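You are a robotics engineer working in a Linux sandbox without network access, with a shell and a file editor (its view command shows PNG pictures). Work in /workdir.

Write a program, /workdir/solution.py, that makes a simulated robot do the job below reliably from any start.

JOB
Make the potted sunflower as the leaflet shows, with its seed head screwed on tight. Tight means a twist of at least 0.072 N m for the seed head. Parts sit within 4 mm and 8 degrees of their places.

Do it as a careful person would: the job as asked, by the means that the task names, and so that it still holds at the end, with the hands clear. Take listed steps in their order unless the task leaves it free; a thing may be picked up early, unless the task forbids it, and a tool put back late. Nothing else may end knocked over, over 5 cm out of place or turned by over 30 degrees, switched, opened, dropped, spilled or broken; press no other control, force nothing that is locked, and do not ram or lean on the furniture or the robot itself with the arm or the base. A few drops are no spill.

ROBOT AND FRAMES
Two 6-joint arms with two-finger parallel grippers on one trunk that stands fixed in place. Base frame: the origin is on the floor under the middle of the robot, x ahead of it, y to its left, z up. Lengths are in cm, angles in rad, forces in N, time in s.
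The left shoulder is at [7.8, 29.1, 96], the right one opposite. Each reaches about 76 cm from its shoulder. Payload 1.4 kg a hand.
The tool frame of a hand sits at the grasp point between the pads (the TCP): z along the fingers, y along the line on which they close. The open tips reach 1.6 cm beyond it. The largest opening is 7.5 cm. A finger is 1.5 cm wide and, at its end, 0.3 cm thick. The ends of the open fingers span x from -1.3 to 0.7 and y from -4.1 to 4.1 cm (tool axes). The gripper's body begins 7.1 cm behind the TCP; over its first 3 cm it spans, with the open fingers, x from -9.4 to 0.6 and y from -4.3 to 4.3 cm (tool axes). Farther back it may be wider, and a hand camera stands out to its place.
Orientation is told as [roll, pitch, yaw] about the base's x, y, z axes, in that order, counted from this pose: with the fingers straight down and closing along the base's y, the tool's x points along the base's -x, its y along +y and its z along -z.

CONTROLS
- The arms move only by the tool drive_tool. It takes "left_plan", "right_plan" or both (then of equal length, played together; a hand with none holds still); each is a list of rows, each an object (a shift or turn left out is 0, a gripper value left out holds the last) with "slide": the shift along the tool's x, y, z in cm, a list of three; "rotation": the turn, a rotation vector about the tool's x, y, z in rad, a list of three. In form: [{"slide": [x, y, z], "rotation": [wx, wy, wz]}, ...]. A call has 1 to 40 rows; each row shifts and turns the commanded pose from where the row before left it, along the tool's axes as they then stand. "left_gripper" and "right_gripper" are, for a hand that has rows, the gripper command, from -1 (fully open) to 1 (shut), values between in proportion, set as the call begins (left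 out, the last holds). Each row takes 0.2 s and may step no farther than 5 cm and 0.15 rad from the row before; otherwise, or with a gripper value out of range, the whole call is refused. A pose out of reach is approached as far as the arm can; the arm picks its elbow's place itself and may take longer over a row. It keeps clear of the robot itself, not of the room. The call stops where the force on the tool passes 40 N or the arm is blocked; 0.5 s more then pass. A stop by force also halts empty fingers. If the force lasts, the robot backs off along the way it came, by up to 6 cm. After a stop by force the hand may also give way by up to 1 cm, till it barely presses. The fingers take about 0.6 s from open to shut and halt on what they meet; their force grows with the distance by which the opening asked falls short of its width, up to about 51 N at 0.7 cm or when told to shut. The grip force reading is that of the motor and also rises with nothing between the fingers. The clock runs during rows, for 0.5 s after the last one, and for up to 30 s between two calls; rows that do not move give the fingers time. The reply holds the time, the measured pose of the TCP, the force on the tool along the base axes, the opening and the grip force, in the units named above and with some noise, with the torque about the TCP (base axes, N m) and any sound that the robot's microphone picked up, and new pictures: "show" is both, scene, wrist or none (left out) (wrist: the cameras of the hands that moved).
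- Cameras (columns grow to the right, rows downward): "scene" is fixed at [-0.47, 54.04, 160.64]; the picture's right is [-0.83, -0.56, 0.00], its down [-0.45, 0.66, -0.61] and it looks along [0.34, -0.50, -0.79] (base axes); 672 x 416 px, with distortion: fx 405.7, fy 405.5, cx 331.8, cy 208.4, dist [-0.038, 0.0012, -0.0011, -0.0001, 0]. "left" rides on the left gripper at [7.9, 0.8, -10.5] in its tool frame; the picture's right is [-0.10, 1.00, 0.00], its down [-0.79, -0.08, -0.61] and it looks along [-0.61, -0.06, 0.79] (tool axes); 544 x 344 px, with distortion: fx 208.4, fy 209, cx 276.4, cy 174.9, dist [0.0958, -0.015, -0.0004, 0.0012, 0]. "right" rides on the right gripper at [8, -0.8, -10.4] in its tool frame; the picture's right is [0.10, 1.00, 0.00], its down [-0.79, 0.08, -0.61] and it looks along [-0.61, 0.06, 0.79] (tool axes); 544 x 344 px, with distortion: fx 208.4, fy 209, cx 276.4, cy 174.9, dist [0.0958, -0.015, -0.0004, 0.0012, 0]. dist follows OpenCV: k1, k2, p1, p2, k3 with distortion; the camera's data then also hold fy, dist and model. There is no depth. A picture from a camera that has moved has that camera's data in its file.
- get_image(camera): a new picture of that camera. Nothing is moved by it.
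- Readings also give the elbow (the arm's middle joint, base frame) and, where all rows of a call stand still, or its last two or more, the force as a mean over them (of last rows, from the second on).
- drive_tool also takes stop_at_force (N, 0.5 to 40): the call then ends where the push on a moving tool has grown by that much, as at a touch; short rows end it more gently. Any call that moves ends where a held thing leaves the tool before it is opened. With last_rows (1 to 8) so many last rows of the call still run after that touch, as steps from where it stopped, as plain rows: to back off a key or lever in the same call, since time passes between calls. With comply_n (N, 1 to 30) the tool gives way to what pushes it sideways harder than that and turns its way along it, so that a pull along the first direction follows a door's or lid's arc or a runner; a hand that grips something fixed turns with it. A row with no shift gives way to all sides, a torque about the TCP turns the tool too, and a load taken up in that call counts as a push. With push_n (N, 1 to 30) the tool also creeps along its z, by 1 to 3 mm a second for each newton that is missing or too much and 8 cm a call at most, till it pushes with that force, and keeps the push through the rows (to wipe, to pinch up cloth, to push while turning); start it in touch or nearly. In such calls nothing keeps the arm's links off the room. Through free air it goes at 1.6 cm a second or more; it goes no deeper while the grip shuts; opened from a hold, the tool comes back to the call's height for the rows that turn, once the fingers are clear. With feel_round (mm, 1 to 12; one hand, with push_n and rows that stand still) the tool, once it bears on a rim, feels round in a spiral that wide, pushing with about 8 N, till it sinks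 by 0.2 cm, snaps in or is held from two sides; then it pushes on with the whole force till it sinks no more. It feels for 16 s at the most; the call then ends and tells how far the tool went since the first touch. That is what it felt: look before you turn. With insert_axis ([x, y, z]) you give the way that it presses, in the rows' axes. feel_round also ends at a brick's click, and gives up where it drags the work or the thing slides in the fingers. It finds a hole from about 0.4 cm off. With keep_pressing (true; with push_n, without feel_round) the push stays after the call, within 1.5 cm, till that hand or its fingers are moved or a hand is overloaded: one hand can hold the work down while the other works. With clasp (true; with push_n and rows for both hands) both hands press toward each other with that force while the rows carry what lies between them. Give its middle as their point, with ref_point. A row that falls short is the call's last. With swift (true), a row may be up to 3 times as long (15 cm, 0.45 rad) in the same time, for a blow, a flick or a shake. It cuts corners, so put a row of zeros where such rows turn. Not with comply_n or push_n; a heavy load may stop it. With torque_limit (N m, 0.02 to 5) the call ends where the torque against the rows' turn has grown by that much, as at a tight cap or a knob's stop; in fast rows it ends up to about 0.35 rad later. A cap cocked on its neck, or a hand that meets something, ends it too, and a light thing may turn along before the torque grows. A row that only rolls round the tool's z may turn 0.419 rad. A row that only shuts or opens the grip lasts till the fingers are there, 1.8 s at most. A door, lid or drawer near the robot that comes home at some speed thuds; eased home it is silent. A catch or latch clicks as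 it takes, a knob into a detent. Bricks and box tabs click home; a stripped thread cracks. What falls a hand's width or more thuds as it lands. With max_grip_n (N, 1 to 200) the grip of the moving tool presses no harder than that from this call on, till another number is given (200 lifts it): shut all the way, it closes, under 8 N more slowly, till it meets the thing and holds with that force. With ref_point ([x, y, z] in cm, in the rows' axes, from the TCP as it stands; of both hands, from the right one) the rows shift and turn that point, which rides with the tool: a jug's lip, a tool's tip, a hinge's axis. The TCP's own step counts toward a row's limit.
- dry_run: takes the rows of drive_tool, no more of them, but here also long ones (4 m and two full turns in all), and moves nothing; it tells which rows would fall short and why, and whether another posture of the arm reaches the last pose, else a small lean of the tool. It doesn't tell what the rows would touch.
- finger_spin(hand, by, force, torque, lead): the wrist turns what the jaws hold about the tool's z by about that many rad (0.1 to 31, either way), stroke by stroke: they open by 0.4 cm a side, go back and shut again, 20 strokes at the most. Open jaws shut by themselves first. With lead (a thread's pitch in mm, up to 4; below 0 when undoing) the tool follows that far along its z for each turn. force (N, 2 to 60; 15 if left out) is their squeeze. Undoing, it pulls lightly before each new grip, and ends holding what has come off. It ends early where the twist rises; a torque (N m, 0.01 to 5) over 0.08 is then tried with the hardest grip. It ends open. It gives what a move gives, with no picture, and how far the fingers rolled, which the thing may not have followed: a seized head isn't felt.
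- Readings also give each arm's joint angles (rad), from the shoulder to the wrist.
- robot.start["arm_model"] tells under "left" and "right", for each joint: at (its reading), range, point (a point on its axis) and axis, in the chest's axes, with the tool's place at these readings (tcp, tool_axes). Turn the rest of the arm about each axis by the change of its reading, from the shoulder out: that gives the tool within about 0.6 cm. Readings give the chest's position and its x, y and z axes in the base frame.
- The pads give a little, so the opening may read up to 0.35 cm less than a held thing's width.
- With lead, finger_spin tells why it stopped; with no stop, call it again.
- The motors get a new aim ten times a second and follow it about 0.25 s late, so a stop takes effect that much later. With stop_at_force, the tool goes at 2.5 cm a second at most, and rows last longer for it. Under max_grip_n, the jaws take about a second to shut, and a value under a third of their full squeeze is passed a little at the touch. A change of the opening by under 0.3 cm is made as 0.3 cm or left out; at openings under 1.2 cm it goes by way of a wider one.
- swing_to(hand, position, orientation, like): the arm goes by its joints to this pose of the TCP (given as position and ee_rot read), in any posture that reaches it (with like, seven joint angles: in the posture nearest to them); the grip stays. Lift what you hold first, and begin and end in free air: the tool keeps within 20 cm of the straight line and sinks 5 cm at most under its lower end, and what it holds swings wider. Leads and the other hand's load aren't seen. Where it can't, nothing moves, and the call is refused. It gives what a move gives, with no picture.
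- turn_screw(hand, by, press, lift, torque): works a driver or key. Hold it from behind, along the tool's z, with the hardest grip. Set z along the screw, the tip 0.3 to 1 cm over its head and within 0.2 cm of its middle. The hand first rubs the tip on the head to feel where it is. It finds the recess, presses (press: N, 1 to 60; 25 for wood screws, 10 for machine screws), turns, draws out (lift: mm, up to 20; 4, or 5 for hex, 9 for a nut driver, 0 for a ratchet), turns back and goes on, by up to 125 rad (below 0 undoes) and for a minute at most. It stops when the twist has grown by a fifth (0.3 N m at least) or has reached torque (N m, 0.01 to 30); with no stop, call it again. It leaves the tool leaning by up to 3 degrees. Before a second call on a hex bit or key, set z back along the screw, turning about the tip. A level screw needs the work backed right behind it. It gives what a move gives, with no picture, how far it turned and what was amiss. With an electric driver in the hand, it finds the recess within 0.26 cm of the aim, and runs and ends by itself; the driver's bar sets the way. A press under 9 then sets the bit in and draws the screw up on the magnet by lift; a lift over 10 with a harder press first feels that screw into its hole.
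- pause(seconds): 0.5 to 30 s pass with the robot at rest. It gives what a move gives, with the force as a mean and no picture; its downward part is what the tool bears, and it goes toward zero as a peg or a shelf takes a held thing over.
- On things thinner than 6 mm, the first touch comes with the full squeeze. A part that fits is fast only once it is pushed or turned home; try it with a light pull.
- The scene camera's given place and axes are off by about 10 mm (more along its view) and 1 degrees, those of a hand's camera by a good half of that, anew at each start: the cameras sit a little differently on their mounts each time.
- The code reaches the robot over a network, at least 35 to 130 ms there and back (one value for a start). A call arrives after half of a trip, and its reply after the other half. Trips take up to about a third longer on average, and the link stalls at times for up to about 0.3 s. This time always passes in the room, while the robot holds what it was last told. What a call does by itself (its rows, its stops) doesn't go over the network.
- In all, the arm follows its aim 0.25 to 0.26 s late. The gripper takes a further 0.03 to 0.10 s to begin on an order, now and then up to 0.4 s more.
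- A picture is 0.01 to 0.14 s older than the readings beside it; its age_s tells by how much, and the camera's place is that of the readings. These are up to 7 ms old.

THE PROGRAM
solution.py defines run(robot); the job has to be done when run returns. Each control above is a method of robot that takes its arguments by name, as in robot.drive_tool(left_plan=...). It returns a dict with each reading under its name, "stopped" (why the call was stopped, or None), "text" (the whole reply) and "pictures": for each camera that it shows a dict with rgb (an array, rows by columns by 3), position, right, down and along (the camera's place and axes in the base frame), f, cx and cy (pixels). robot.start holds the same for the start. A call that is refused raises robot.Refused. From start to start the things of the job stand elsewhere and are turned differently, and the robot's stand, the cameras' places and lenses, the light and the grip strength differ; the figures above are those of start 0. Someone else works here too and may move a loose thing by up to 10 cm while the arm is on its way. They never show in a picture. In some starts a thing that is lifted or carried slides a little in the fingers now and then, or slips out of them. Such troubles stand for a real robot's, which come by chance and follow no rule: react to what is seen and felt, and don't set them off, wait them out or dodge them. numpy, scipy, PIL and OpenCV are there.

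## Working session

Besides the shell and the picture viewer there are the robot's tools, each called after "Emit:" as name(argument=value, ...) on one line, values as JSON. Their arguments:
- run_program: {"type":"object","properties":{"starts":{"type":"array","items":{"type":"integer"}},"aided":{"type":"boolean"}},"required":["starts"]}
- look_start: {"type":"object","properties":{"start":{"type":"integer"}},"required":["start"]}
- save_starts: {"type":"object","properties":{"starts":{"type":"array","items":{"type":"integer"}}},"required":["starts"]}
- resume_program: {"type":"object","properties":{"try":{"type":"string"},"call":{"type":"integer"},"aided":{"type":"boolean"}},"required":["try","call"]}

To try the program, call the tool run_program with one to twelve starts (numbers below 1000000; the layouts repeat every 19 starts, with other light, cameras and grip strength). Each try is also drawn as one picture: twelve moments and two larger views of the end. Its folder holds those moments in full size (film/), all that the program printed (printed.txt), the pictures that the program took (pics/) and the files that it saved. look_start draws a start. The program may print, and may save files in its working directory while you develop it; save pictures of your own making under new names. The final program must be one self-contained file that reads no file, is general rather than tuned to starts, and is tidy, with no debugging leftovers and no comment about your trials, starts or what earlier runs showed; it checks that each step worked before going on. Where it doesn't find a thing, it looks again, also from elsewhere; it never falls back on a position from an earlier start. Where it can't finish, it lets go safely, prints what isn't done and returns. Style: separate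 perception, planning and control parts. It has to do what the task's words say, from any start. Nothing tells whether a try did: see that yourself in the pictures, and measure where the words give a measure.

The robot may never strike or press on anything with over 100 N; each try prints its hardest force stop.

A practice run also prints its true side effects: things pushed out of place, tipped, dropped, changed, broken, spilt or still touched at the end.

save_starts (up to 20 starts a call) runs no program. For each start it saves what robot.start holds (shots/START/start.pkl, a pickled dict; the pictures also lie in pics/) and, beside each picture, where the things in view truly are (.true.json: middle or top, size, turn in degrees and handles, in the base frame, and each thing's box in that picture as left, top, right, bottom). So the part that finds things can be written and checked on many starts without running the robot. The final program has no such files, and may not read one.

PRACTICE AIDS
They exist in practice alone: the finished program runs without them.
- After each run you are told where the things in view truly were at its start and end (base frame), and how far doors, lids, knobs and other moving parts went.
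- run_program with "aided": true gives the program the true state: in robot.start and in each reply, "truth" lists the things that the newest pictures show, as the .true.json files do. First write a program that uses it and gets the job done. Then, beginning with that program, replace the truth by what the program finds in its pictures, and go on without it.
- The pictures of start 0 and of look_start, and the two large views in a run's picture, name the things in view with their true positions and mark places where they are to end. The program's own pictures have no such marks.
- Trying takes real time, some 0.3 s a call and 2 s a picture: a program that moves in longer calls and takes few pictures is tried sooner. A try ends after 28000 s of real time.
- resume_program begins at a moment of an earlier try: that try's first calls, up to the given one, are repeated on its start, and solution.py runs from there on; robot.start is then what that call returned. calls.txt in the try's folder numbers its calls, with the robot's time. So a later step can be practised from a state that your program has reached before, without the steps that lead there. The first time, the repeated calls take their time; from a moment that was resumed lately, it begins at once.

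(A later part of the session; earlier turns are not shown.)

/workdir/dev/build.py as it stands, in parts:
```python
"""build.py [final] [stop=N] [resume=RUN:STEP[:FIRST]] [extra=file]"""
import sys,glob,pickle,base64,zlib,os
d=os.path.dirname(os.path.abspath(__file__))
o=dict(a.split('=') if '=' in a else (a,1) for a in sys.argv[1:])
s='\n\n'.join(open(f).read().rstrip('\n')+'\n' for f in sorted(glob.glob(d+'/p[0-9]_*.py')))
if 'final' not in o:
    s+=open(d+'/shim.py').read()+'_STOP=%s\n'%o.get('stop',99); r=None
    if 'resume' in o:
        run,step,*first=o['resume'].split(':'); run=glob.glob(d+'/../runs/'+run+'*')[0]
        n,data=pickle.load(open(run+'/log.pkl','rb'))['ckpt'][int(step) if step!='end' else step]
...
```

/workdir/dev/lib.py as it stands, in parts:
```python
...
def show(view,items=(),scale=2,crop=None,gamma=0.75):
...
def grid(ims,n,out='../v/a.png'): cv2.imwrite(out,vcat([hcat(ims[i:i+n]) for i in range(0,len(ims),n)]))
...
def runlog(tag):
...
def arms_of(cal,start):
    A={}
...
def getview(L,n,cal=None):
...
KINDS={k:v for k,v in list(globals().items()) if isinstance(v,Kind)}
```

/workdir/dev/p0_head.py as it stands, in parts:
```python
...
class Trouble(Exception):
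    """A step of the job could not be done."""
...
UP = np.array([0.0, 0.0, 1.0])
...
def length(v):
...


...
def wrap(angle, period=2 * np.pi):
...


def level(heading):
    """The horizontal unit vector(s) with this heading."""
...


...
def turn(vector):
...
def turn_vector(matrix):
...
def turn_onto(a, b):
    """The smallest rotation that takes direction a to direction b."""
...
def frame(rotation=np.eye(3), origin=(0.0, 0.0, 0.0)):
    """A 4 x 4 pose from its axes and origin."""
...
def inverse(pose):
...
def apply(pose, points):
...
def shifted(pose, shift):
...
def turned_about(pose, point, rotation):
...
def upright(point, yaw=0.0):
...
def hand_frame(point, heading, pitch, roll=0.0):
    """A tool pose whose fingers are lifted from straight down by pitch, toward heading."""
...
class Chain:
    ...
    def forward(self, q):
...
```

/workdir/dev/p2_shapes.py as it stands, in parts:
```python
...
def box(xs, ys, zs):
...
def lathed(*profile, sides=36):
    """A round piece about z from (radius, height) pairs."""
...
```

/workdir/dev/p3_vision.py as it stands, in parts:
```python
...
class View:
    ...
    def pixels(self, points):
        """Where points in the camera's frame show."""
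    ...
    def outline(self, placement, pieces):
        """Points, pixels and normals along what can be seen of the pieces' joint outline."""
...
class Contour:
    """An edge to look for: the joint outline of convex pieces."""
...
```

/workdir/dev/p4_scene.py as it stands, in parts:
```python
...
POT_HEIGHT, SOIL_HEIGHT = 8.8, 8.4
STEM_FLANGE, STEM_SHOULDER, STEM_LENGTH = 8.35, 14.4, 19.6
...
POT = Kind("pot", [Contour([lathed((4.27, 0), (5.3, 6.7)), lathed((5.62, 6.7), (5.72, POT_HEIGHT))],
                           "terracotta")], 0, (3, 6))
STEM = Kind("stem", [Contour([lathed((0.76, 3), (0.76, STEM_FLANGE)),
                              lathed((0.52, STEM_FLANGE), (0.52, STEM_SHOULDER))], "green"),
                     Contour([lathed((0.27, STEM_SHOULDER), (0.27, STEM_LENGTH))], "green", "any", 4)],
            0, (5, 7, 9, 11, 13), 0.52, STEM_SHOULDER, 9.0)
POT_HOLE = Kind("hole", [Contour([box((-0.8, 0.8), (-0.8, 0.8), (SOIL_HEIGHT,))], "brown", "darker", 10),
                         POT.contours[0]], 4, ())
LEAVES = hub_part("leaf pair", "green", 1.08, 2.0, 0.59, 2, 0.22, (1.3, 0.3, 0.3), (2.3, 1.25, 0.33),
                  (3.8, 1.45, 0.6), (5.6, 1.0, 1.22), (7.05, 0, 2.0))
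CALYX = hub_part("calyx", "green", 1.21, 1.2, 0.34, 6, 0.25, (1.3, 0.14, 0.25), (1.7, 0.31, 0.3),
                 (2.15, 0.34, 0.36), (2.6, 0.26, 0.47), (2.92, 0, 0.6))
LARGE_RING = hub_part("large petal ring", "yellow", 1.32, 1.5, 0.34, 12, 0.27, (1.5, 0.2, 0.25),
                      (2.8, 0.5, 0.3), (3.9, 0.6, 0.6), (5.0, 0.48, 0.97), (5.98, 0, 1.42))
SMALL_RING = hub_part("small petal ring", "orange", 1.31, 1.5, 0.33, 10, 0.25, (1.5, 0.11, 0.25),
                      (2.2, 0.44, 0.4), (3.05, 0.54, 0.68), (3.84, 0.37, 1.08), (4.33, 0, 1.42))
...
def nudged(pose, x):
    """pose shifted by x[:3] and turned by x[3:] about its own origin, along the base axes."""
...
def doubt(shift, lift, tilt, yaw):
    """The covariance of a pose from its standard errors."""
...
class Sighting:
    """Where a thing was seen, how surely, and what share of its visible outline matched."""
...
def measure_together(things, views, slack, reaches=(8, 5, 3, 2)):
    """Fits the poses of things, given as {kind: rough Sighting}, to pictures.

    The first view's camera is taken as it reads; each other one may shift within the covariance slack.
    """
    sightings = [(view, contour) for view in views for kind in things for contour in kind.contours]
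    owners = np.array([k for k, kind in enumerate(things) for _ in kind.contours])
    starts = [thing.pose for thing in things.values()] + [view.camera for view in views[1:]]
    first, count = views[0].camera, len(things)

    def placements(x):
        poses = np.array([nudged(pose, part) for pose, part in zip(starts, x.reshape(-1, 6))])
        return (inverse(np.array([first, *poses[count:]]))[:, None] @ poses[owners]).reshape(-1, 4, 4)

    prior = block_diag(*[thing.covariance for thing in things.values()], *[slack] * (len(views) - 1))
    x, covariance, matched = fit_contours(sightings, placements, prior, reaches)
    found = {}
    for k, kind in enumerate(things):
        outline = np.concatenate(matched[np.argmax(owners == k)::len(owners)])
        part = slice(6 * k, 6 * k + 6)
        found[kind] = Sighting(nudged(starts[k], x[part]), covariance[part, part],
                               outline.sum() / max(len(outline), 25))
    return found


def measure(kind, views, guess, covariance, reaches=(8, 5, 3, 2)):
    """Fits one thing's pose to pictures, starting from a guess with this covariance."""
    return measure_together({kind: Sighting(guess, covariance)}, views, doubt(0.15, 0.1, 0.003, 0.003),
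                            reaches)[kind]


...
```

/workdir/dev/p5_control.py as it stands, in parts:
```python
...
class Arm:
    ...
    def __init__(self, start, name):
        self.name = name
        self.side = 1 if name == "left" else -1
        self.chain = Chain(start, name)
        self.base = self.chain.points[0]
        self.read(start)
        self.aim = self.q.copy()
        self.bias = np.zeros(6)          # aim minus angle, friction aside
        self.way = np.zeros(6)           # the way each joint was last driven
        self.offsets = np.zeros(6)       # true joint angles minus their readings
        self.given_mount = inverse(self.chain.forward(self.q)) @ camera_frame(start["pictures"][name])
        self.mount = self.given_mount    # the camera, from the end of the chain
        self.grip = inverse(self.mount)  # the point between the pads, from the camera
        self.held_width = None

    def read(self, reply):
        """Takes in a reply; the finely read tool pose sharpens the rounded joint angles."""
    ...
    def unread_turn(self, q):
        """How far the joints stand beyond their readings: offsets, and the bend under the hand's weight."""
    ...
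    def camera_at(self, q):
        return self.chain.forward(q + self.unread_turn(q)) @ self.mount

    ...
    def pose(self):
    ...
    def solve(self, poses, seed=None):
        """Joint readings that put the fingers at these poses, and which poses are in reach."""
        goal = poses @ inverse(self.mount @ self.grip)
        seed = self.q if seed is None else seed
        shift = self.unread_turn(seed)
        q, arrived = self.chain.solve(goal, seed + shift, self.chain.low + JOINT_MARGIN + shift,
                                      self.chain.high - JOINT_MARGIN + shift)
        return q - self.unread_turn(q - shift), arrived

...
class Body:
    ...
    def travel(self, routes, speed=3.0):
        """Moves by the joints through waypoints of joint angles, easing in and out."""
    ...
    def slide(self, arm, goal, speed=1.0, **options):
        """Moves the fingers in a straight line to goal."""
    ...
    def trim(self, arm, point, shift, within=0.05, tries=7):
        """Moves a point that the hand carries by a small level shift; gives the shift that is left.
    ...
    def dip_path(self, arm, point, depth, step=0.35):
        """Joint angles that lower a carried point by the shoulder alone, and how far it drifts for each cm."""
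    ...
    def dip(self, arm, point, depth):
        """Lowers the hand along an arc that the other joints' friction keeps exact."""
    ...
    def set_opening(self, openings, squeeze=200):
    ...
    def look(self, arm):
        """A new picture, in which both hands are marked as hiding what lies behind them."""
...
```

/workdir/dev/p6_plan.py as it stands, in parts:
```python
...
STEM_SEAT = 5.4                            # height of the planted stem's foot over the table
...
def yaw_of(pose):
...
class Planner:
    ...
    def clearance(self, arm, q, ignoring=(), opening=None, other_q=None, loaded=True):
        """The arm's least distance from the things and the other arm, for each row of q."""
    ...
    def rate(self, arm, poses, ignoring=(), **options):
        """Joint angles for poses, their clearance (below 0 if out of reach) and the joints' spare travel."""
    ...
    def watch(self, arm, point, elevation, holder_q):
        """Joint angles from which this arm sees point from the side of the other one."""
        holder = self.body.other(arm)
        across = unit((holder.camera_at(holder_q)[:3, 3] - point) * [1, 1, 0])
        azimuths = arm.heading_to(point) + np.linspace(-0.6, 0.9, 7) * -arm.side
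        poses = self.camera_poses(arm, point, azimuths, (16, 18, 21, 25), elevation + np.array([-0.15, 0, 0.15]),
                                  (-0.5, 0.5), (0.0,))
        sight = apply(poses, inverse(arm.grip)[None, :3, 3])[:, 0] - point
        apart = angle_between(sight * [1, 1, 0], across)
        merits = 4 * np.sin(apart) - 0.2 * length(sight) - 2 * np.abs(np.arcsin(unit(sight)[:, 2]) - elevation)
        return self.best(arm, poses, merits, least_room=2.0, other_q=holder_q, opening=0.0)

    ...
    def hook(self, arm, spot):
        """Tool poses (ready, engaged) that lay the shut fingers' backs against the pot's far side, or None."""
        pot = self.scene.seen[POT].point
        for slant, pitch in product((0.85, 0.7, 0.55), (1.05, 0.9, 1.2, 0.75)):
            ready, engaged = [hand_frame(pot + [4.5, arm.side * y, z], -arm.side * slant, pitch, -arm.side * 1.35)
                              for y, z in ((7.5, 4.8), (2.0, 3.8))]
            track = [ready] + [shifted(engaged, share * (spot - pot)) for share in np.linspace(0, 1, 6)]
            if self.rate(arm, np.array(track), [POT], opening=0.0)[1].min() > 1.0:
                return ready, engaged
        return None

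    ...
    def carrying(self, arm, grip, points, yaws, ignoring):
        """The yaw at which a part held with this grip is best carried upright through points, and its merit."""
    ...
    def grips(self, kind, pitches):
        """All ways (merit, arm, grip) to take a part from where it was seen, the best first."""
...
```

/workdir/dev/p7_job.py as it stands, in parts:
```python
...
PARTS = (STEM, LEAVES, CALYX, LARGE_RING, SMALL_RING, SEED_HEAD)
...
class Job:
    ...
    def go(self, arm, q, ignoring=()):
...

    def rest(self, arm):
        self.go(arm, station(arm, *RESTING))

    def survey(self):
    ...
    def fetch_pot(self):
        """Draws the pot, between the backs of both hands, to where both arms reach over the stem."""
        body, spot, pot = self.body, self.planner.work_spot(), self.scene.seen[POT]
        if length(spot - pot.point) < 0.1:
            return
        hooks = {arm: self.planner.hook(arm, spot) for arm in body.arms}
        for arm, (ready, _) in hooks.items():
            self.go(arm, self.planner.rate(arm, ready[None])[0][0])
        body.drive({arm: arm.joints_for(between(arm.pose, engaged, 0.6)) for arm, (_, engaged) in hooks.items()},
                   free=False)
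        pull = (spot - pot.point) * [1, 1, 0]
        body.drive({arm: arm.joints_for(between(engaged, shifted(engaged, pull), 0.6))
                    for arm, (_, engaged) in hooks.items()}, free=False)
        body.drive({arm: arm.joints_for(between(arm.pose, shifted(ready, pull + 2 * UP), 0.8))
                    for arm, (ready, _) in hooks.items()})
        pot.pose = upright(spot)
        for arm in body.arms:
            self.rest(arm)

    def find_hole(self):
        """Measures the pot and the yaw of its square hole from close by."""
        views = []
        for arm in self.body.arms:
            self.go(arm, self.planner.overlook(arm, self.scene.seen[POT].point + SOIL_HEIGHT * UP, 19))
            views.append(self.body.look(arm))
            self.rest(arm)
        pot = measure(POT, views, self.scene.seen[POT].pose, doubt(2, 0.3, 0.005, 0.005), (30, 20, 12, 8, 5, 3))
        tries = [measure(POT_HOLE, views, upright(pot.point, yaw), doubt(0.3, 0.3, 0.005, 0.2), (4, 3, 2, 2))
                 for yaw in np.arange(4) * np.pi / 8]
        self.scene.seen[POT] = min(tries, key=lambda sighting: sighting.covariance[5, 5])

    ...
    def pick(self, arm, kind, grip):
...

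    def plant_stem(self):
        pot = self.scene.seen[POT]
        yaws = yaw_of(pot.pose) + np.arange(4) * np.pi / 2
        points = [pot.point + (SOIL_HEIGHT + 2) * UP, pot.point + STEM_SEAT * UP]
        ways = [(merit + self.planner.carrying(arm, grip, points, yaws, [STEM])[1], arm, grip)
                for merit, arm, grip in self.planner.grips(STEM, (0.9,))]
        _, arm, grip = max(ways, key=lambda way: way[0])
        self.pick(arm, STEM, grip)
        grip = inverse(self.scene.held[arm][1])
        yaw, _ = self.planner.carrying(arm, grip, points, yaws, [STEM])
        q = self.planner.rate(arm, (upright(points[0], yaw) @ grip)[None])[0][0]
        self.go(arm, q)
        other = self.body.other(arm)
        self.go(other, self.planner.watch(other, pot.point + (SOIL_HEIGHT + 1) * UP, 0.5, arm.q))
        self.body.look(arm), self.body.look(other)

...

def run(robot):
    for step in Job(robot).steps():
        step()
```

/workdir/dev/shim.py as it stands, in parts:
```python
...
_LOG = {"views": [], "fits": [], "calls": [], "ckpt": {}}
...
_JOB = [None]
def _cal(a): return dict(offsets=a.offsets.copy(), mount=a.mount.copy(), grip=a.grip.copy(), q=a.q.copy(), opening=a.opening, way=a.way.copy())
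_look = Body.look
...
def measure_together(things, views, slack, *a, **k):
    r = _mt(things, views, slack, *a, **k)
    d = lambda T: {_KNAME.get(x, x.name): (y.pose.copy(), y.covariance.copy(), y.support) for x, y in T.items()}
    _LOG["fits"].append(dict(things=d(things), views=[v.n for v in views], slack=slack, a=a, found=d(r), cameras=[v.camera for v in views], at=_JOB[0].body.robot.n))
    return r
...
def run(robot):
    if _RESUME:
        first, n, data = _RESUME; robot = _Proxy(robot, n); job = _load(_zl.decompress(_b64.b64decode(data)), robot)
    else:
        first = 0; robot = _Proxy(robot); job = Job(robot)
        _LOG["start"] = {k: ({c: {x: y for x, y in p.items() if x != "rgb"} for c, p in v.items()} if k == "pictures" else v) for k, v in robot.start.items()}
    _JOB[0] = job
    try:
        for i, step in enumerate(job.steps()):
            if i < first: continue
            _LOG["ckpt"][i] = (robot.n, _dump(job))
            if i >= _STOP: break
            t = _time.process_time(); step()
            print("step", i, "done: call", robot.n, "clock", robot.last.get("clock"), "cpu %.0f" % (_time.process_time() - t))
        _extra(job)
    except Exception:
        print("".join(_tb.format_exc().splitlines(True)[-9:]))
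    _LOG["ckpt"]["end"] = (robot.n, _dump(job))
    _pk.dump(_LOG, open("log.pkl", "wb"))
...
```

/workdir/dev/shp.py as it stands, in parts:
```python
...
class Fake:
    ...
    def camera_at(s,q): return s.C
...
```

View /workdir/v/a.png

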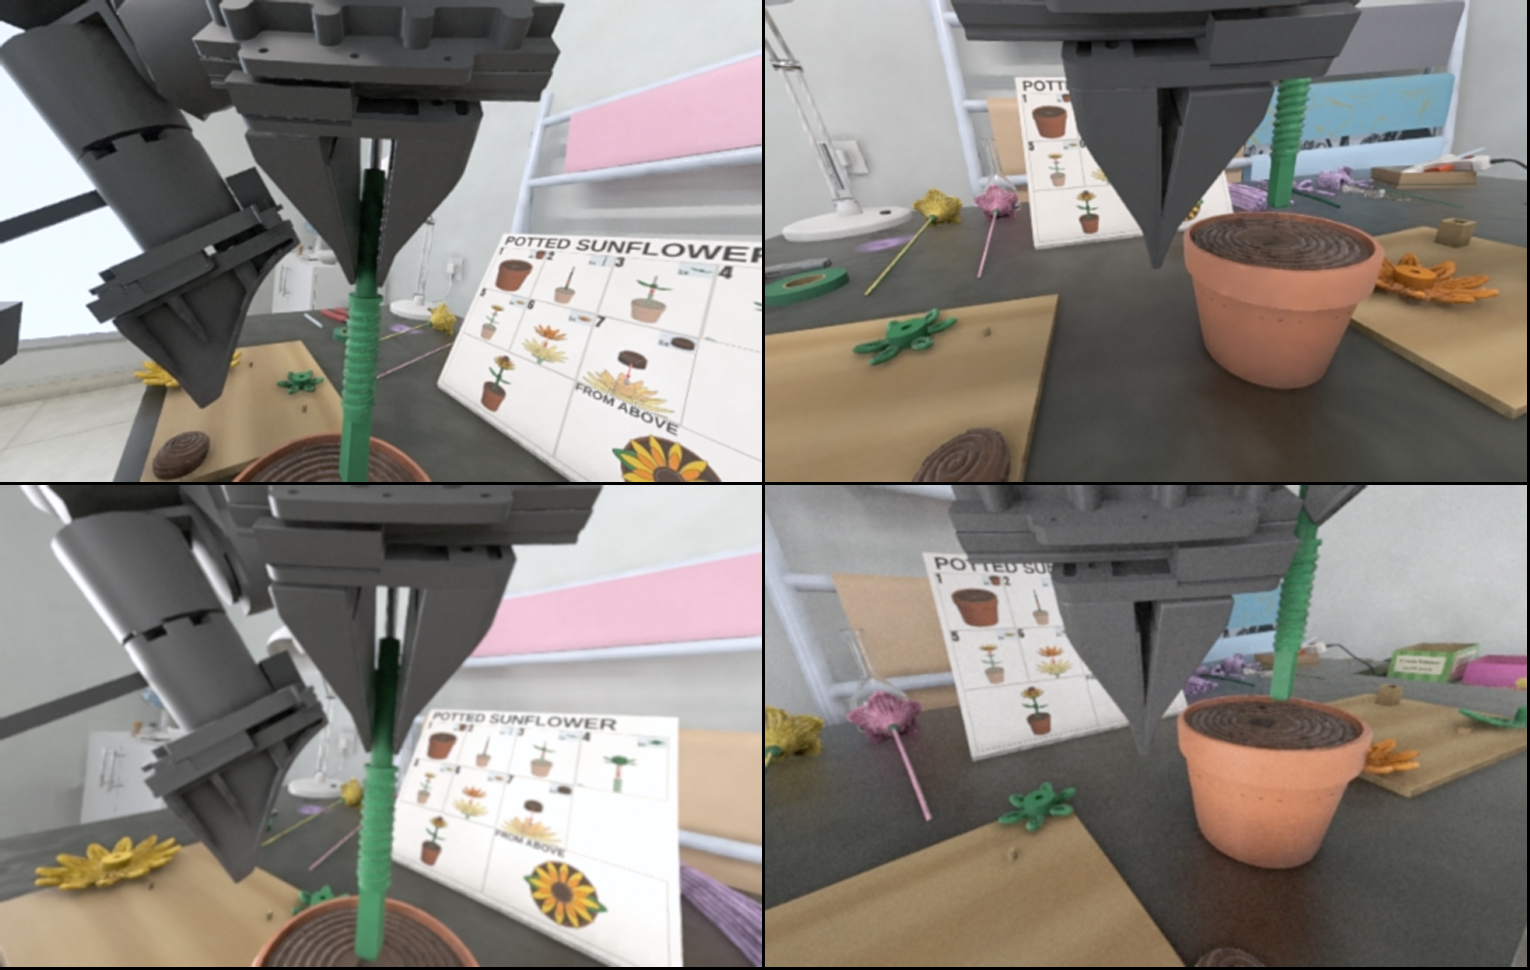

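```bash
cd /workdir/dev; python3 - <<'E'
s=open('p4_scene.py').read()
s=s.replace('''                     Contour([lathed((0.27, STEM_SHOULDER), (0.27, STEM_LENGTH))], "green", "any", 4)],''','''                     Contour([lathed((0.27, STEM_SHOULDER), (0.27, STEM_LENGTH))], "green", "any", 4),
                     Contour([box((-0.55, 0.55), (-0.55, 0.55), (0, 2.9))], "green", worth=8)],''')
s=s.replace('''    The first view's camera is taken as it reads; each other one may shift within the covariance slack.
''','''    The first view's camera is taken as it reads; each other one may shift within the covariance slack.
    Gives the new Sightings and the cameras' poses.
''')
s=s.replace('''    return found


def measure(''','''    return found, [first] + [nudged(*pair) for pair in zip(starts[count:], x.reshape(-1, 6)[count:])]


def measure(''')
s=s.replace("                            reaches)[kind]","                            reaches)[0][kind]")
open('p4_scene.py','w').write(s)
s=open('p5_control.py').read()
s=s.replace('''        self.held_width = None

    def read''','''        self.drift = np.eye(4)           # what the other arm's pictures add to this one's place
        self.held_width = None

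    def read''')
s=s.replace("return self.chain.forward(q + self.unread_turn(q)) @ self.mount","return self.drift @ self.chain.forward(q + self.unread_turn(q)) @ self.mount")
s=s.replace("goal = poses @ inverse(self.mount @ self.grip)","goal = inverse(self.drift) @ poses @ inverse(self.mount @ self.grip)")
open('p5_control.py','w').write(s)
s=open('p6_plan.py').read()
s=s.replace("((7.5, 4.8), (2.0, 3.8))","((7.5, 4.8), (1.4, 4.0))")
s=s.replace("                                  (-0.5, 0.5), (0.0,))","                                  (-0.45, 0.45), (-0.15,))")
open('p6_plan.py','w').write(s)
s=open('shim.py').read()
s=s.replace("found=d(r), cameras=[v.camera for v in views]","found=d(r[0]), cameras=[v.camera for v in views], cams=r[1]")
s=s.replace("way=a.way.copy())","way=a.way.copy(), drift=a.drift.copy())")
s=s.replace('''"clock", robot.last.get("clock"), ''','''"clock", [c["reply"]["clock"] for c in _LOG["calls"] if "clock" in c["reply"]][-1:], ''')
open('shim.py','w').write(s)
s=open('p7_job.py').read()
s=s.replace("        pull = (spot - pot.point) * [1, 1, 0]\n","        pull = (spot - pot.point) * [1, 1, 0] - [1.5, 0, 0]\n")
s=s.replace("key=lambda sighting: sighting.covariance[5, 5])","key=lambda sighting: -sighting.support)")
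s=s.replace('''    def rest(self, arm):
''','''    def rest(self, arm):
        arm.drift = np.eye(4)
''')
i=s.index('    def plant_stem'); j=s.index('def run(')
s=s[:i]+'''    def take(self, kind, pitches, points, yaws, ignoring):
        """Picks up a part so that it can be carried through points, and brings it to the first of them."""
        planner, ways, known = self.planner, [], {}
        for merit, arm, grip in planner.grips(kind, pitches):
            key = (arm, round(grip[2, 2], 3), round(yaw_of(grip), 3) if kind is STEM else 0)
            if key not in known:
                known[key] = planner.carrying(arm, grip, points, yaws, [kind, *ignoring])[1]
            ways.append((merit + known[key], arm, grip))
        _, arm, grip = max(ways, key=lambda way: way[0])
        self.pick(arm, kind, grip)
        grip = inverse(self.scene.held[arm][1])
        yaw, _ = planner.carrying(arm, grip, points, yaws, ignoring)
        self.go(arm, planner.rate(arm, (upright(points[0], yaw) @ grip)[None])[0][0])
        return arm

    def watch(self, holder, point, elevation):
        arm = self.body.other(holder)
        self.go(arm, self.planner.watch(arm, point, elevation, holder.q))

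    def sight_joint(self, arm, base, first=False):
        """Measures the held part and the thing it goes onto with both cameras; gives their poses."""
        scene, other = self.scene, self.body.other(arm)
        kind, held = scene.held[arm]
        views = [self.body.look(arm), self.body.look(other)]
        name = POT if base is POT_HOLE else base
        loose = 0.7 if first else 0.25
        things = {kind: Sighting(arm.pose @ held, doubt(0.15, 0.15, 0.04, 0.04)),
                  base: Sighting(scene.seen[name].pose, doubt(loose, loose, 0.015, 0.02))}
        found, cameras = measure_together(things, views, doubt(loose, loose, 0.01, 0.01),
                                          (16, 11, 7, 4, 3, 2) if first else (7, 4, 3, 2))
        other.drift = cameras[1] @ inverse(views[1].camera) @ other.drift
        scene.held[arm] = kind, inverse(arm.pose) @ found[kind].pose
        scene.seen[name] = found[base]
        return found[kind].pose, found[base].pose

    def line_up(self, arm, base, height, gap, within):
        """Brings the held part onto the axis of base, gap above this height on it."""
        for attempt in range(10):
            part, mate = self.sight_joint(arm, base, first=not self.sighted)
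            self.sighted = True
            entry = apply(mate, height * UP)
            rise = part[2, 3] - entry[2]
            drift = self.body.dip_path(arm, part[:3, 3], gap)[1] * (base is STEM)
            miss = entry + gap * UP - drift * rise - part[:3, 3]
            twist = wrap(yaw_of(mate) - yaw_of(part), np.pi / 2) if base is POT_HOLE else 0.0
            swing = turn(UP * twist) @ turn_onto(part[:3, 2], mate[:3, 2])
            print("line", self.body.robot.n, miss, turn_vector(swing).round(3))
            if length(miss[:2]) > 0.4 or abs(miss[2]) > 0.6 * gap or length(turn_vector(swing)) > 0.04:
                self.body.slide(arm, shifted(turned_about(arm.pose, part[:3, 3], swing), miss), 0.5)
            elif length(miss[:2]) > within:
                print("  trim left", self.body.trim(arm, part[:3, 3], miss, 0.7 * within))
            else:
                return rise
        raise Trouble("the part could not be lined up")

    def lower(self, arm, base, height, press=0.0):
        part, mate = arm.pose @ self.scene.held[arm][1], self.scene.seen[base].pose
        self.body.slide(arm, shifted(arm.pose, apply(mate, (height - press) * UP) - part[:3, 3]), 0.3, free=False)

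    def release(self, arm):
        kind, held = self.scene.held.pop(arm)
        self.scene.seen[kind] = Sighting(arm.pose @ held, doubt(0.3, 0.3, 0.03, 0.03))
        self.body.set_opening({arm: 2 * kind.radius + 1.6})
        self.body.slide(arm, arm.pose @ frame(origin=[0, 0, -4.5]), 0.6)

    def plant_stem(self):
        pot = self.scene.seen[POT]
        yaws = yaw_of(pot.pose) + np.arange(4) * np.pi / 2
        points = [pot.point + (SOIL_HEIGHT + 2) * UP, pot.point + STEM_SEAT * UP]
        arm = self.take(STEM, (0.9,), points, yaws, [])
        self.watch(arm, pot.point + (SOIL_HEIGHT + 1) * UP, 0.5)
        self.sighted = False
        self.line_up(arm, POT_HOLE, SOIL_HEIGHT, 0.7, 0.12)
        for height in (SOIL_HEIGHT - 1.0, STEM_SEAT, STEM_SEAT - 1.5):
            self.lower(arm, POT, height)
            part, mate = self.sight_joint(arm, POT_HOLE)
            print("stem", height, apply(inverse(mate), part[:3, 3]), part[:3, 2], arm.force)
        self.body.slide(arm, arm.pose, free=False)
        self.release(arm)
        self.check(STEM)

    def check(self, kind):
        views = [self.body.look(arm) for arm in self.body.arms]
        self.scene.seen[kind] = seen = measure(kind, views, self.scene.seen[kind].pose, doubt(0.4, 0.8, 0.03, 0.05))
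        print("check", kind.name, seen.point, seen.pose[:3, 2], seen.support)
        for arm in self.body.arms:
            self.rest(arm)
        self.body.set_opening({arm: 0.0 for arm in self.body.arms})

    def thread_on(self, kind, seat):
        stem = self.scene.seen[STEM].pose
        points = apply(stem, np.outer([STEM_LENGTH + 2, max(seat, 10)], UP))
        arm = self.take(kind, (0.5, 0.6, 0.7), points, np.arange(0, 6.28, 0.15), PARTS)
        self.watch(arm, apply(stem, STEM_LENGTH * UP), 0.05)
        self.sighted = False
        entries = [(STEM_LENGTH, 0.15), (STEM_SHOULDER, 0.05)] if kind is LEAVES else [(STEM_LENGTH, 0.05)]
        for height, within in entries:
            if height < STEM_LENGTH:
                self.lower(arm, STEM, height + 0.6)
            rise = self.line_up(arm, STEM, height, 0.5, within)
            self.body.dip(arm, (arm.pose @ self.scene.held[arm][1])[:3, 3], rise + 0.7)
            part, mate = self.sight_joint(arm, STEM)
            print("dip", height, apply(inverse(mate), part[:3, 3]), part[:3, 2], arm.force)
        self.lower(arm, STEM, max(seat + 0.1, 10.3))
        part, mate = self.sight_joint(arm, STEM)
        print("low", apply(inverse(mate), part[:3, 3]), part[:3, 2], arm.force)
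        self.release(arm)
        self.check(kind)

    def steps(self):
        seats = {LEAVES: STEM_FLANGE, CALYX: STEM_SHOULDER, LARGE_RING: STEM_SHOULDER + 1.2, SMALL_RING: STEM_SHOULDER + 2.7}
        return [self.survey, self.fetch_pot, self.find_hole, self.plant_stem] + [
            lambda kind=kind, seat=seat: self.thread_on(kind, seat) for kind, seat in seats.items()]


'''+s[j:]
open('p7_job.py','w').write(s)
E
python3 build.py stop=4
```

```text
1359 lines
```

Emit:
run_program(starts=[0], aided=true)

```text
start 0: the program ran to its end; ended at 152 s after 85 calls; force stops 0; side effects: none; picture: runs/014_start0/film.png
truly, at the start (base frame, cm): plaster-filled flower pot middle [53.8, 5.6, 79.4], turned 78.0 degrees; sunflower stem middle [49.2, -27.7, 85.6], turned -81.0 degrees; leaf pair middle [41.5, -31.4, 76.9], turned -75.0 degrees; calyx middle [46.3, 27.9, 76.4], turned -73.0 degrees; large petal ring middle [33.9, 37.6, 76.6], turned 8.0 degrees; small petal ring middle [42.6, -14.9, 76.6], turned 26.0 degrees; seed head middle [33.6, 19.8, 76.7], turned 76.0 degrees; petal board middle [40.9, 30.8, 75.7], turned -92.0 degrees; stem board middle [43.3, -19.5, 76.7], turned -81.0 degrees; glue gun plug middle [30.8, -50.0, 60.0], turned -90.0 degrees
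truly, at the end (base frame, cm): plaster-filled flower pot middle [36.6, 1.7, 79.4], turned 77.0 degrees; sunflower stem middle [36.5, 1.5, 90.4], turned -13.0 degrees; leaf pair middle [41.5, -31.4, 76.9], turned -75.0 degrees; calyx middle [46.3, 27.9, 76.4], turned -73.0 degrees; large petal ring middle [33.9, 37.6, 76.6], turned 8.0 degrees; small petal ring middle [42.6, -14.9, 76.6], turned 26.0 degrees; seed head middle [33.6, 19.8, 76.7], turned 76.0 degrees; petal board middle [40.9, 30.8, 75.7], turned -92.0 degrees; stem board middle [43.3, -19.5, 76.7], turned -81.0 degrees; green floral tape roll middle [61.0, 44.5, 75.6], turned -90.0 degrees
step 0 done: call 15 clock [16.5] cpu 8
step 1 done: call 22 clock [62.2] cpu 0
step 2 done: call 28 clock [81.8] cpu 0
line 44 [-0.45  0.86 -1.41] [-0.   -0.04  0.1 ]
line 47 [-0.18  0.2  -0.13] [-0.01 -0.01  0.04]
line 50 [ 0.05 -0.11  0.02] [-0.02  0.01  0.01]
  trim left [-0.1  -0.05  0.  ]
line 56 [ 0.03 -0.17  0.29] [0.   0.03 0.01]
  trim left [-0.1  -0.05  0.  ]
line 62 [ 0.01 -0.1   0.46] [0.03 0.06 0.03]
line 65 [-0.15 -0.19 -0.05] [0.   0.02 0.01]
  trim left [0.06 0.03 0.  ]
line 68 [ 0.03 -0.03  0.1 ] [0.01 0.01 0.01]
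stem 7.4 [0.01 0.06 7.72] [0.01 0.01 1.  ] [-0.7  0.1  0.5]
stem 5.4 [-0.08  0.    5.76] [0.01 0.03 1.  ] [-1.3 -0.6  2.3]
stem 3.9000000000000004 [ 0.08 -0.03  5.67] [0.03 0.04 1.  ] [-2.8 -2.9  8.1]
check stem [38.01  3.41 80.41] [ 0.01 -0.01  1.  ] 0.9165815
step 3 done: call 85 clock [151.8] cpu 4
```

```bash
cd /workdir/dev; cat > t.py <<'E'
from lib import *
L=runlog('014_start0'); cal=L['views'][-1]['arms']; A=arms_of(cal,L['start']); a=A['right']; q0=None
for c in L['calls'][42:72]:
    r=c['reply']
    if c['name']=='drive_tool':
        a.read(r)
        if q0 is None: q0=a.q.copy()
        print(c['n'],c['rows'],'aim',(1000*(c['aims']['right']-q0)).round(),'q',(1000*(a.q-q0)).round(),a.pose[:3,3].round(2))
    for f in L['fits']:
        if f['at']==c['n']:
            print('      ',[(k,P[:3,3].round(2),P[:2,2].round(3),round(s,2)) for k,(P,C,s) in f['found'].items()],(f['cams'][1]-f['cameras'][1])[:3,3].round(2))
ims=[]
for f in [f for f in L['fits'] if f['at'] in (50,62)]:
    for n,cam in zip(f['views'],f['cams']):
        v=getview(L,n); it=[]
        for k,(P,C,s) in f['found'].items():
            for c in KINDS[k].contours: it.append((v.outline(inverse(cam)@P,c.pieces)[1],(0,255,255)))
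        c=v.pixels(apply(inverse(cam)@f['found']['STEM'][0],2*UP)); ims.append(show(v,it,3,(c[0]-65,c[1]-70,c[0]+65,c[1]+130)))
grid(ims,4)
E
python3 t.py
```

```text
       [('STEM', array([37.74,  2.26, 85.18]), array([0.01 , 0.021]), np.float32(0.76)), ('POT_HOLE', array([37.57,  2.92, 74.68]), array([-0.033,  0.025]), np.float64(0.41))] [-1.23  1.16  0.73]
45 5 aim [  9.   9.  15. -23. -11. -12.] q [0. 0. 0. 0. 0. 0.] [36.47  2.11 94.06]
       [('STEM', array([37.46,  3.08, 83.89]), array([-0.033,  0.017]), np.float32(0.72)), ('POT_HOLE', array([37.61,  3.07, 74.67]), array([-0.04 ,  0.025]), np.float32(0.25))] [-0.09  0.12  0.05]
48 3 aim [  9.  16. -25.  12. -35. -47.] q [  1.   3.   3.  -5. -26. -34.] [36.23  2.35 93.92]
       [('STEM', array([37.31,  3.43, 83.71]), array([-0.044,  0.01 ]), np.float32(0.76)), ('POT_HOLE', array([37.63,  3.11, 74.63]), array([-0.032,  0.025]), np.float32(0.12))] [ 0.17 -0.14 -0.2 ]
51 3 aim [  9.  16. -25.   7. -12. -47.] q [  1.   6.  -3.  -6. -27. -43.] [36.38  2.46 94.03]
52 3 aim [  9.  16. -25.  16. -13. -47.] q [  1.   7.  -4.  -1. -22. -43.] [36.4   2.37 93.97]
53 3 aim [  9.  16. -25.  19. -15. -47.] q [  2.   7.  -3.  -1. -23. -43.] [36.36  2.38 93.96]
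54 3 aim [  9.  16. -25.  21. -15. -47.] q [  2.   7.  -4.   3. -22. -44.] [36.33  2.37 93.94]
       [('STEM', array([37.48,  3.37, 83.47]), array([-0.05 ,  0.017]), np.float32(0.78)), ('POT_HOLE', array([37.64,  3.07, 74.66]), array([-0.016,  0.015]), np.float32(0.12))] [ 0.13 -0.07 -0.14]
57 3 aim [  9.  16. -25.  17.  -7. -47.] q [  3.   8.  -5.   3. -16. -44.] [36.4   2.32 93.92]
58 3 aim [  9.  16. -25.  19.  -7. -47.] q [  3.   8.  -5.   3. -14. -42.] [36.44  2.31 93.92]
59 3 aim [  9.  16. -25.  21.  -7. -47.] q [  3.   8.  -6.   3. -15. -43.] [36.43  2.32 93.93]
60 3 aim [  9.  16. -25.  23.  -7. -47.] q [  3.   8.  -6.   5. -14. -44.] [36.43  2.3  93.9 ]
       [('STEM', array([37.58,  3.19, 83.35]), array([-0.049,  0.029]), np.float32(0.79)), ('POT_HOLE', array([37.49,  3.08, 74.7 ]), array([0.012, 0.001]), np.float32(0.53))] [ 0.19 -0.14 -0.5 ]
63 4 aim [ -57.   41.  -85.   79. -126.  -65.] q [ -51.   29.  -59.   56. -110.  -59.] [37.32  1.95 94.46]
       [('STEM', array([37.96,  3.13, 83.87]), array([-0.002,  0.003]), np.float32(0.82)), ('POT_HOLE', array([37.64,  2.92, 74.72]), array([0.02 , 0.002]), np.float64(0.68))] [ 0.19 -0.11 -0.1 ]
66 3 aim [ -57.   41.  -85.   87. -102.  -65.] q [ -52.   30.  -60.   68. -112.  -62.] [37.19  1.8  94.31]
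       [('STEM', array([37.74,  2.9 , 83.7 ]), array([0.006, 0.014]), np.float32(0.83)), ('POT_HOLE', array([37.6 ,  2.84, 74.71]), array([0.02 , 0.004]), np.float32(0.5))] [-0.01 -0.03 -0.03]
69 8 aim [ -57.   63.  -12.    2. -102.  -65.] q [ -52.   49.  -20.    6. -114.  -62.] [37.17  1.84 92.92]
       [('STEM', array([37.74,  3.  , 82.33]), array([0.006, 0.014]), np.float32(0.85)), ('POT_HOLE', array([37.65,  2.92, 74.62]), array([0.02 , 0.007]), np.float32(0.54))] [ 0.02  0.07 -0.11]
72 9 aim [ -58.   99.   40.  -89. -102.  -65.] q [ -53.   79.   24.  -72. -116.  -62.] [37.22  1.84 91.1 ]
```

View /workdir/v/a.png

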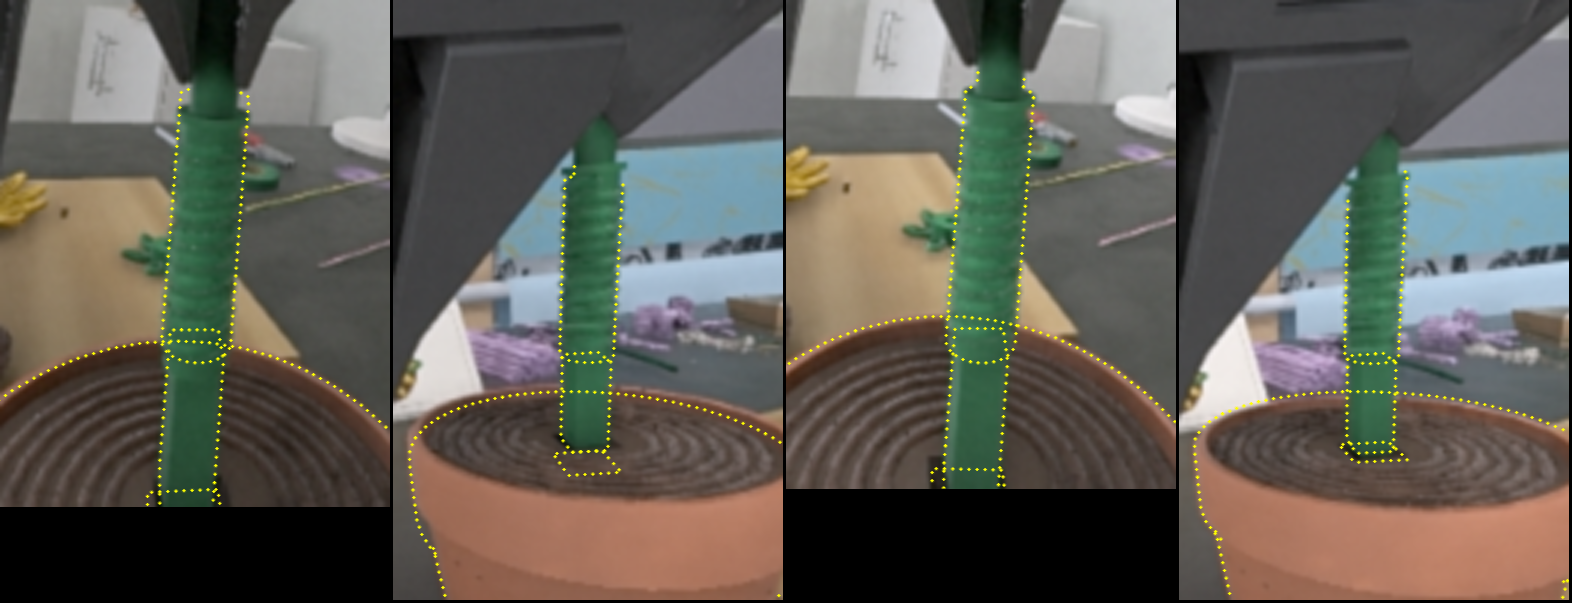

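```bash
cd /workdir/dev; cat > x_cal.py <<'E'
def _extra(job):
    rng = np.random.default_rng(int(abs(job.body.left.offsets[0]) * 1e6)); b, pl = job.body, job.planner
    for arm in b.arms: job.rest(arm)
    for arm in b.arms:
        done = 0
        for _ in range(900):
            z = rng.choice([rng.uniform(80, 86), rng.uniform(86, 96), rng.uniform(96, 104)])
            pitch = rng.uniform(0.3, 0.75) if z < 86 else rng.uniform(0.0, 1.0)
            az = -arm.side * rng.uniform(-0.4, 0.95); r = rng.uniform(22, 52)
            p = arm.base + r * level(az); p[2] = z
            if abs(p[1]) > 42 or p[0] > 54 or p[0] < 22: continue
            pose = hand_frame(p, az + rng.uniform(-0.9, 0.9), pitch)
            q, room, spare = pl.rate(arm, pose[None])
            if room[0] < 2.5: continue
            cam = inverse(arm.camera_at(q[0])); pts = [job.scene.seen[k].point for k in job.scene.seen] + [x[:3, 3] for x in job.scene.boards]
            loc = apply(cam, np.array(pts)); vis = (loc[:, 2] > 5) & (abs(loc[:, 0]) < 1.1 * loc[:, 2]) & (loc[:, 1] < 0.1 * loc[:, 2]) & (loc[:, 1] > -0.75 * loc[:, 2])
            if vis.sum() < 3: continue
            try: job.go(arm, q[0])
            except Trouble: continue
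            b.look(arm); done += 1
            if done % 5 == 0:
                d = rng.choice([-1, 1], 6) * 0.04
                if pl.clearance(arm, (arm.q + d)[None])[0] > 1.5 and np.all(arm.q + d < arm.chain.high - 0.05) and np.all(arm.q + d > arm.chain.low + 0.05):
                    q1 = arm.q.copy(); b.travel({arm: [q1 + d]}); b.travel({arm: [q1]}); b.look(arm)
                    b.travel({arm: [q1 - d]}); b.travel({arm: [q1]}); b.look(arm)
            if done == 30: break
        print(arm.name, done); job.rest(arm)
E
python3 build.py stop=1 extra=x_cal.py
```

```text
1386 lines
```

Emit:
run_program(starts=[0,6,9,14], aided=true)

```text
start 0: the program ran to its end; ended at 382 s after 211 calls; force stops 0; side effects: none; picture: runs/015_start0/film.png
truly, at the start (base frame, cm): plaster-filled flower pot middle [53.8, 5.6, 79.4], turned 78.0 degrees; sunflower stem middle [49.2, -27.7, 85.6], turned -81.0 degrees; leaf pair middle [41.5, -31.4, 76.9], turned -75.0 degrees; calyx middle [46.3, 27.9, 76.4], turned -73.0 degrees; large petal ring middle [33.9, 37.6, 76.6], turned 8.0 degrees; small petal ring middle [42.6, -14.9, 76.6], turned 26.0 degrees; seed head middle [33.6, 19.8, 76.7], turned 76.0 degrees; petal board middle [40.9, 30.8, 75.7], turned -92.0 degrees; stem board middle [43.3, -19.5, 76.7], turned -81.0 degrees; glue gun plug middle [30.8, -50.0, 60.0], turned -90.0 degrees
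truly, at the end (base frame, cm): plaster-filled flower pot middle [53.8, 5.6, 79.4], turned 78.0 degrees; sunflower stem middle [49.2, -27.7, 85.6], turned -81.0 degrees; leaf pair middle [41.5, -31.4, 76.9], turned -75.0 degrees; calyx middle [46.3, 27.9, 76.4], turned -73.0 degrees; large petal ring middle [33.9, 37.6, 76.6], turned 8.0 degrees; small petal ring middle [42.6, -14.9, 76.6], turned 26.0 degrees; seed head middle [33.6, 19.8, 76.7], turned 76.0 degrees; petal board middle [40.9, 30.8, 75.7], turned -92.0 degrees; stem board middle [43.3, -19.5, 76.7], turned -81.0 degrees
truly, parts that move: glue gun trigger turns from 0 (shut) to 22 (open) degrees: -0 at the start, -0 to -0 on the way, -0 at the end
step 0 done: call 15 clock [16.6] cpu 9
left 30
right 30

start 6: the program ran to its end; ended at 364 s after 211 calls; force stops 0; side effects: none; picture: runs/015_start6/film.png
truly, at the start (base frame, cm): plaster-filled flower pot middle [47.5, 1.5, 79.4], turned -90.0 degrees; sunflower stem middle [49.2, -29.8, 85.6], turned -81.0 degrees; leaf pair middle [38.4, -34.3, 76.9], turned 58.0 degrees; calyx middle [41.9, 17.8, 76.4], turned 16.0 degrees; large petal ring middle [36.9, 39.6, 76.7], turned 144.0 degrees; small petal ring middle [43.1, -10.6, 76.6], turned 174.0 degrees; seed head middle [32.4, 2.9, 75.9], turned -114.0 degrees; petal board middle [39.7, 30.9, 75.7], turned -90.0 degrees; stem board middle [43.3, -21.6, 76.7], turned -81.0 degrees; green floral tape roll middle [56.0, 39.5, 75.6], turned -90.0 degrees
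truly, at the end (base frame, cm): plaster-filled flower pot middle [47.5, 1.5, 79.4], turned -90.0 degrees; sunflower stem middle [49.2, -29.8, 85.6], turned -81.0 degrees; leaf pair middle [38.4, -34.3, 76.9], turned 58.0 degrees; calyx middle [41.9, 17.8, 76.4], turned 16.0 degrees; large petal ring middle [36.9, 39.6, 76.7], turned 144.0 degrees; small petal ring middle [43.1, -10.6, 76.6], turned 174.0 degrees; seed head middle [32.4, 2.9, 75.9], turned -114.0 degrees; petal board middle [39.7, 30.9, 75.7], turned -90.0 degrees; stem board middle [43.3, -21.6, 76.7], turned -81.0 degrees; green floral tape roll middle [56.0, 39.5, 75.6], turned -90.0 degrees; spare glue stick middle [52.5, 52.0, 75.3], turned -86.0 degrees
step 0 done: call 15 clock [16.6] cpu 9
left 30
right 30

start 9: the program ran to its end; ended at 369 s after 211 calls; force stops 0; side effects: none; picture: runs/015_start9/film.png
truly, at the start (base frame, cm): plaster-filled flower pot middle [49.2, 4.6, 79.4], turned 92.0 degrees; sunflower stem middle [48.5, -28.8, 85.6], turned -102.0 degrees; leaf pair middle [47.9, -22.5, 76.9], turned -18.0 degrees; calyx middle [50.5, 24.5, 76.4], turned -179.0 degrees; large petal ring middle [35.7, 34.7, 76.6], turned 161.0 degrees; small petal ring middle [40.0, -10.5, 76.6], turned 129.0 degrees; seed head middle [39.0, 16.2, 75.9], turned 145.0 degrees; petal board middle [43.7, 32.2, 75.7], turned -95.0 degrees; stem board middle [45.9, -19.1, 76.7], turned -102.0 degrees; glue gun plug middle [30.8, -50.0, 60.0], turned -90.0 degrees
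truly, at the end (base frame, cm): plaster-filled flower pot middle [49.2, 4.6, 79.4], turned 92.0 degrees; sunflower stem middle [48.5, -28.8, 85.6], turned -102.0 degrees; leaf pair middle [47.9, -22.5, 76.9], turned -18.0 degrees; calyx middle [50.5, 24.5, 76.4], turned -179.0 degrees; large petal ring middle [35.7, 34.7, 76.6], turned 161.0 degrees; small petal ring middle [40.0, -10.5, 76.6], turned 129.0 degrees; seed head middle [39.0, 16.2, 75.9], turned 145.0 degrees; petal board middle [43.7, 32.2, 75.7], turned -95.0 degrees; stem board middle [45.9, -19.1, 76.7], turned -102.0 degrees; green floral tape roll middle [61.0, 44.5, 75.6], turned -90.0 degrees
step 0 done: call 15 clock [16.3] cpu 9
left 30
right 30

start 14: the program ran to its end; ended at 364 s after 211 calls; force stops 0; side effects: none; picture: runs/015_start14/film.png
truly, at the start (base frame, cm): plaster-filled flower pot middle [53.8, 1.4, 79.4], turned 87.0 degrees; sunflower stem middle [51.8, -33.0, 85.6], turned -114.0 degrees; leaf pair middle [46.7, -16.1, 76.9], turned 61.0 degrees; calyx middle [54.8, 16.8, 76.4], turned 55.0 degrees; large petal ring middle [43.0, 38.5, 76.6], turned -118.0 degrees; small petal ring middle [57.2, -22.1, 76.6], turned -39.0 degrees; seed head middle [39.8, 19.8, 76.7], turned -142.0 degrees; petal board middle [48.8, 28.5, 75.7], turned -96.0 degrees; stem board middle [51.4, -23.0, 76.7], turned -114.0 degrees; glue gun plug middle [35.8, -55.0, 60.0], turned -90.0 degrees
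truly, at the end (base frame, cm): plaster-filled flower pot middle [53.8, 1.4, 79.4], turned 87.0 degrees; sunflower stem middle [51.8, -33.0, 85.6], turned -114.0 degrees; leaf pair middle [46.7, -16.1, 76.9], turned 61.0 degrees; calyx middle [54.8, 16.8, 76.4], turned 55.0 degrees; large petal ring middle [43.0, 38.5, 76.6], turned -118.0 degrees; small petal ring middle [57.2, -22.1, 76.6], turned -39.0 degrees; seed head middle [39.8, 19.8, 76.7], turned -142.0 degrees; petal board middle [48.8, 28.5, 75.7], turned -96.0 degrees; stem board middle [51.4, -23.0, 76.7], turned -114.0 degrees
step 0 done: call 15 clock [16.1] cpu 9
left 30
right 30
```

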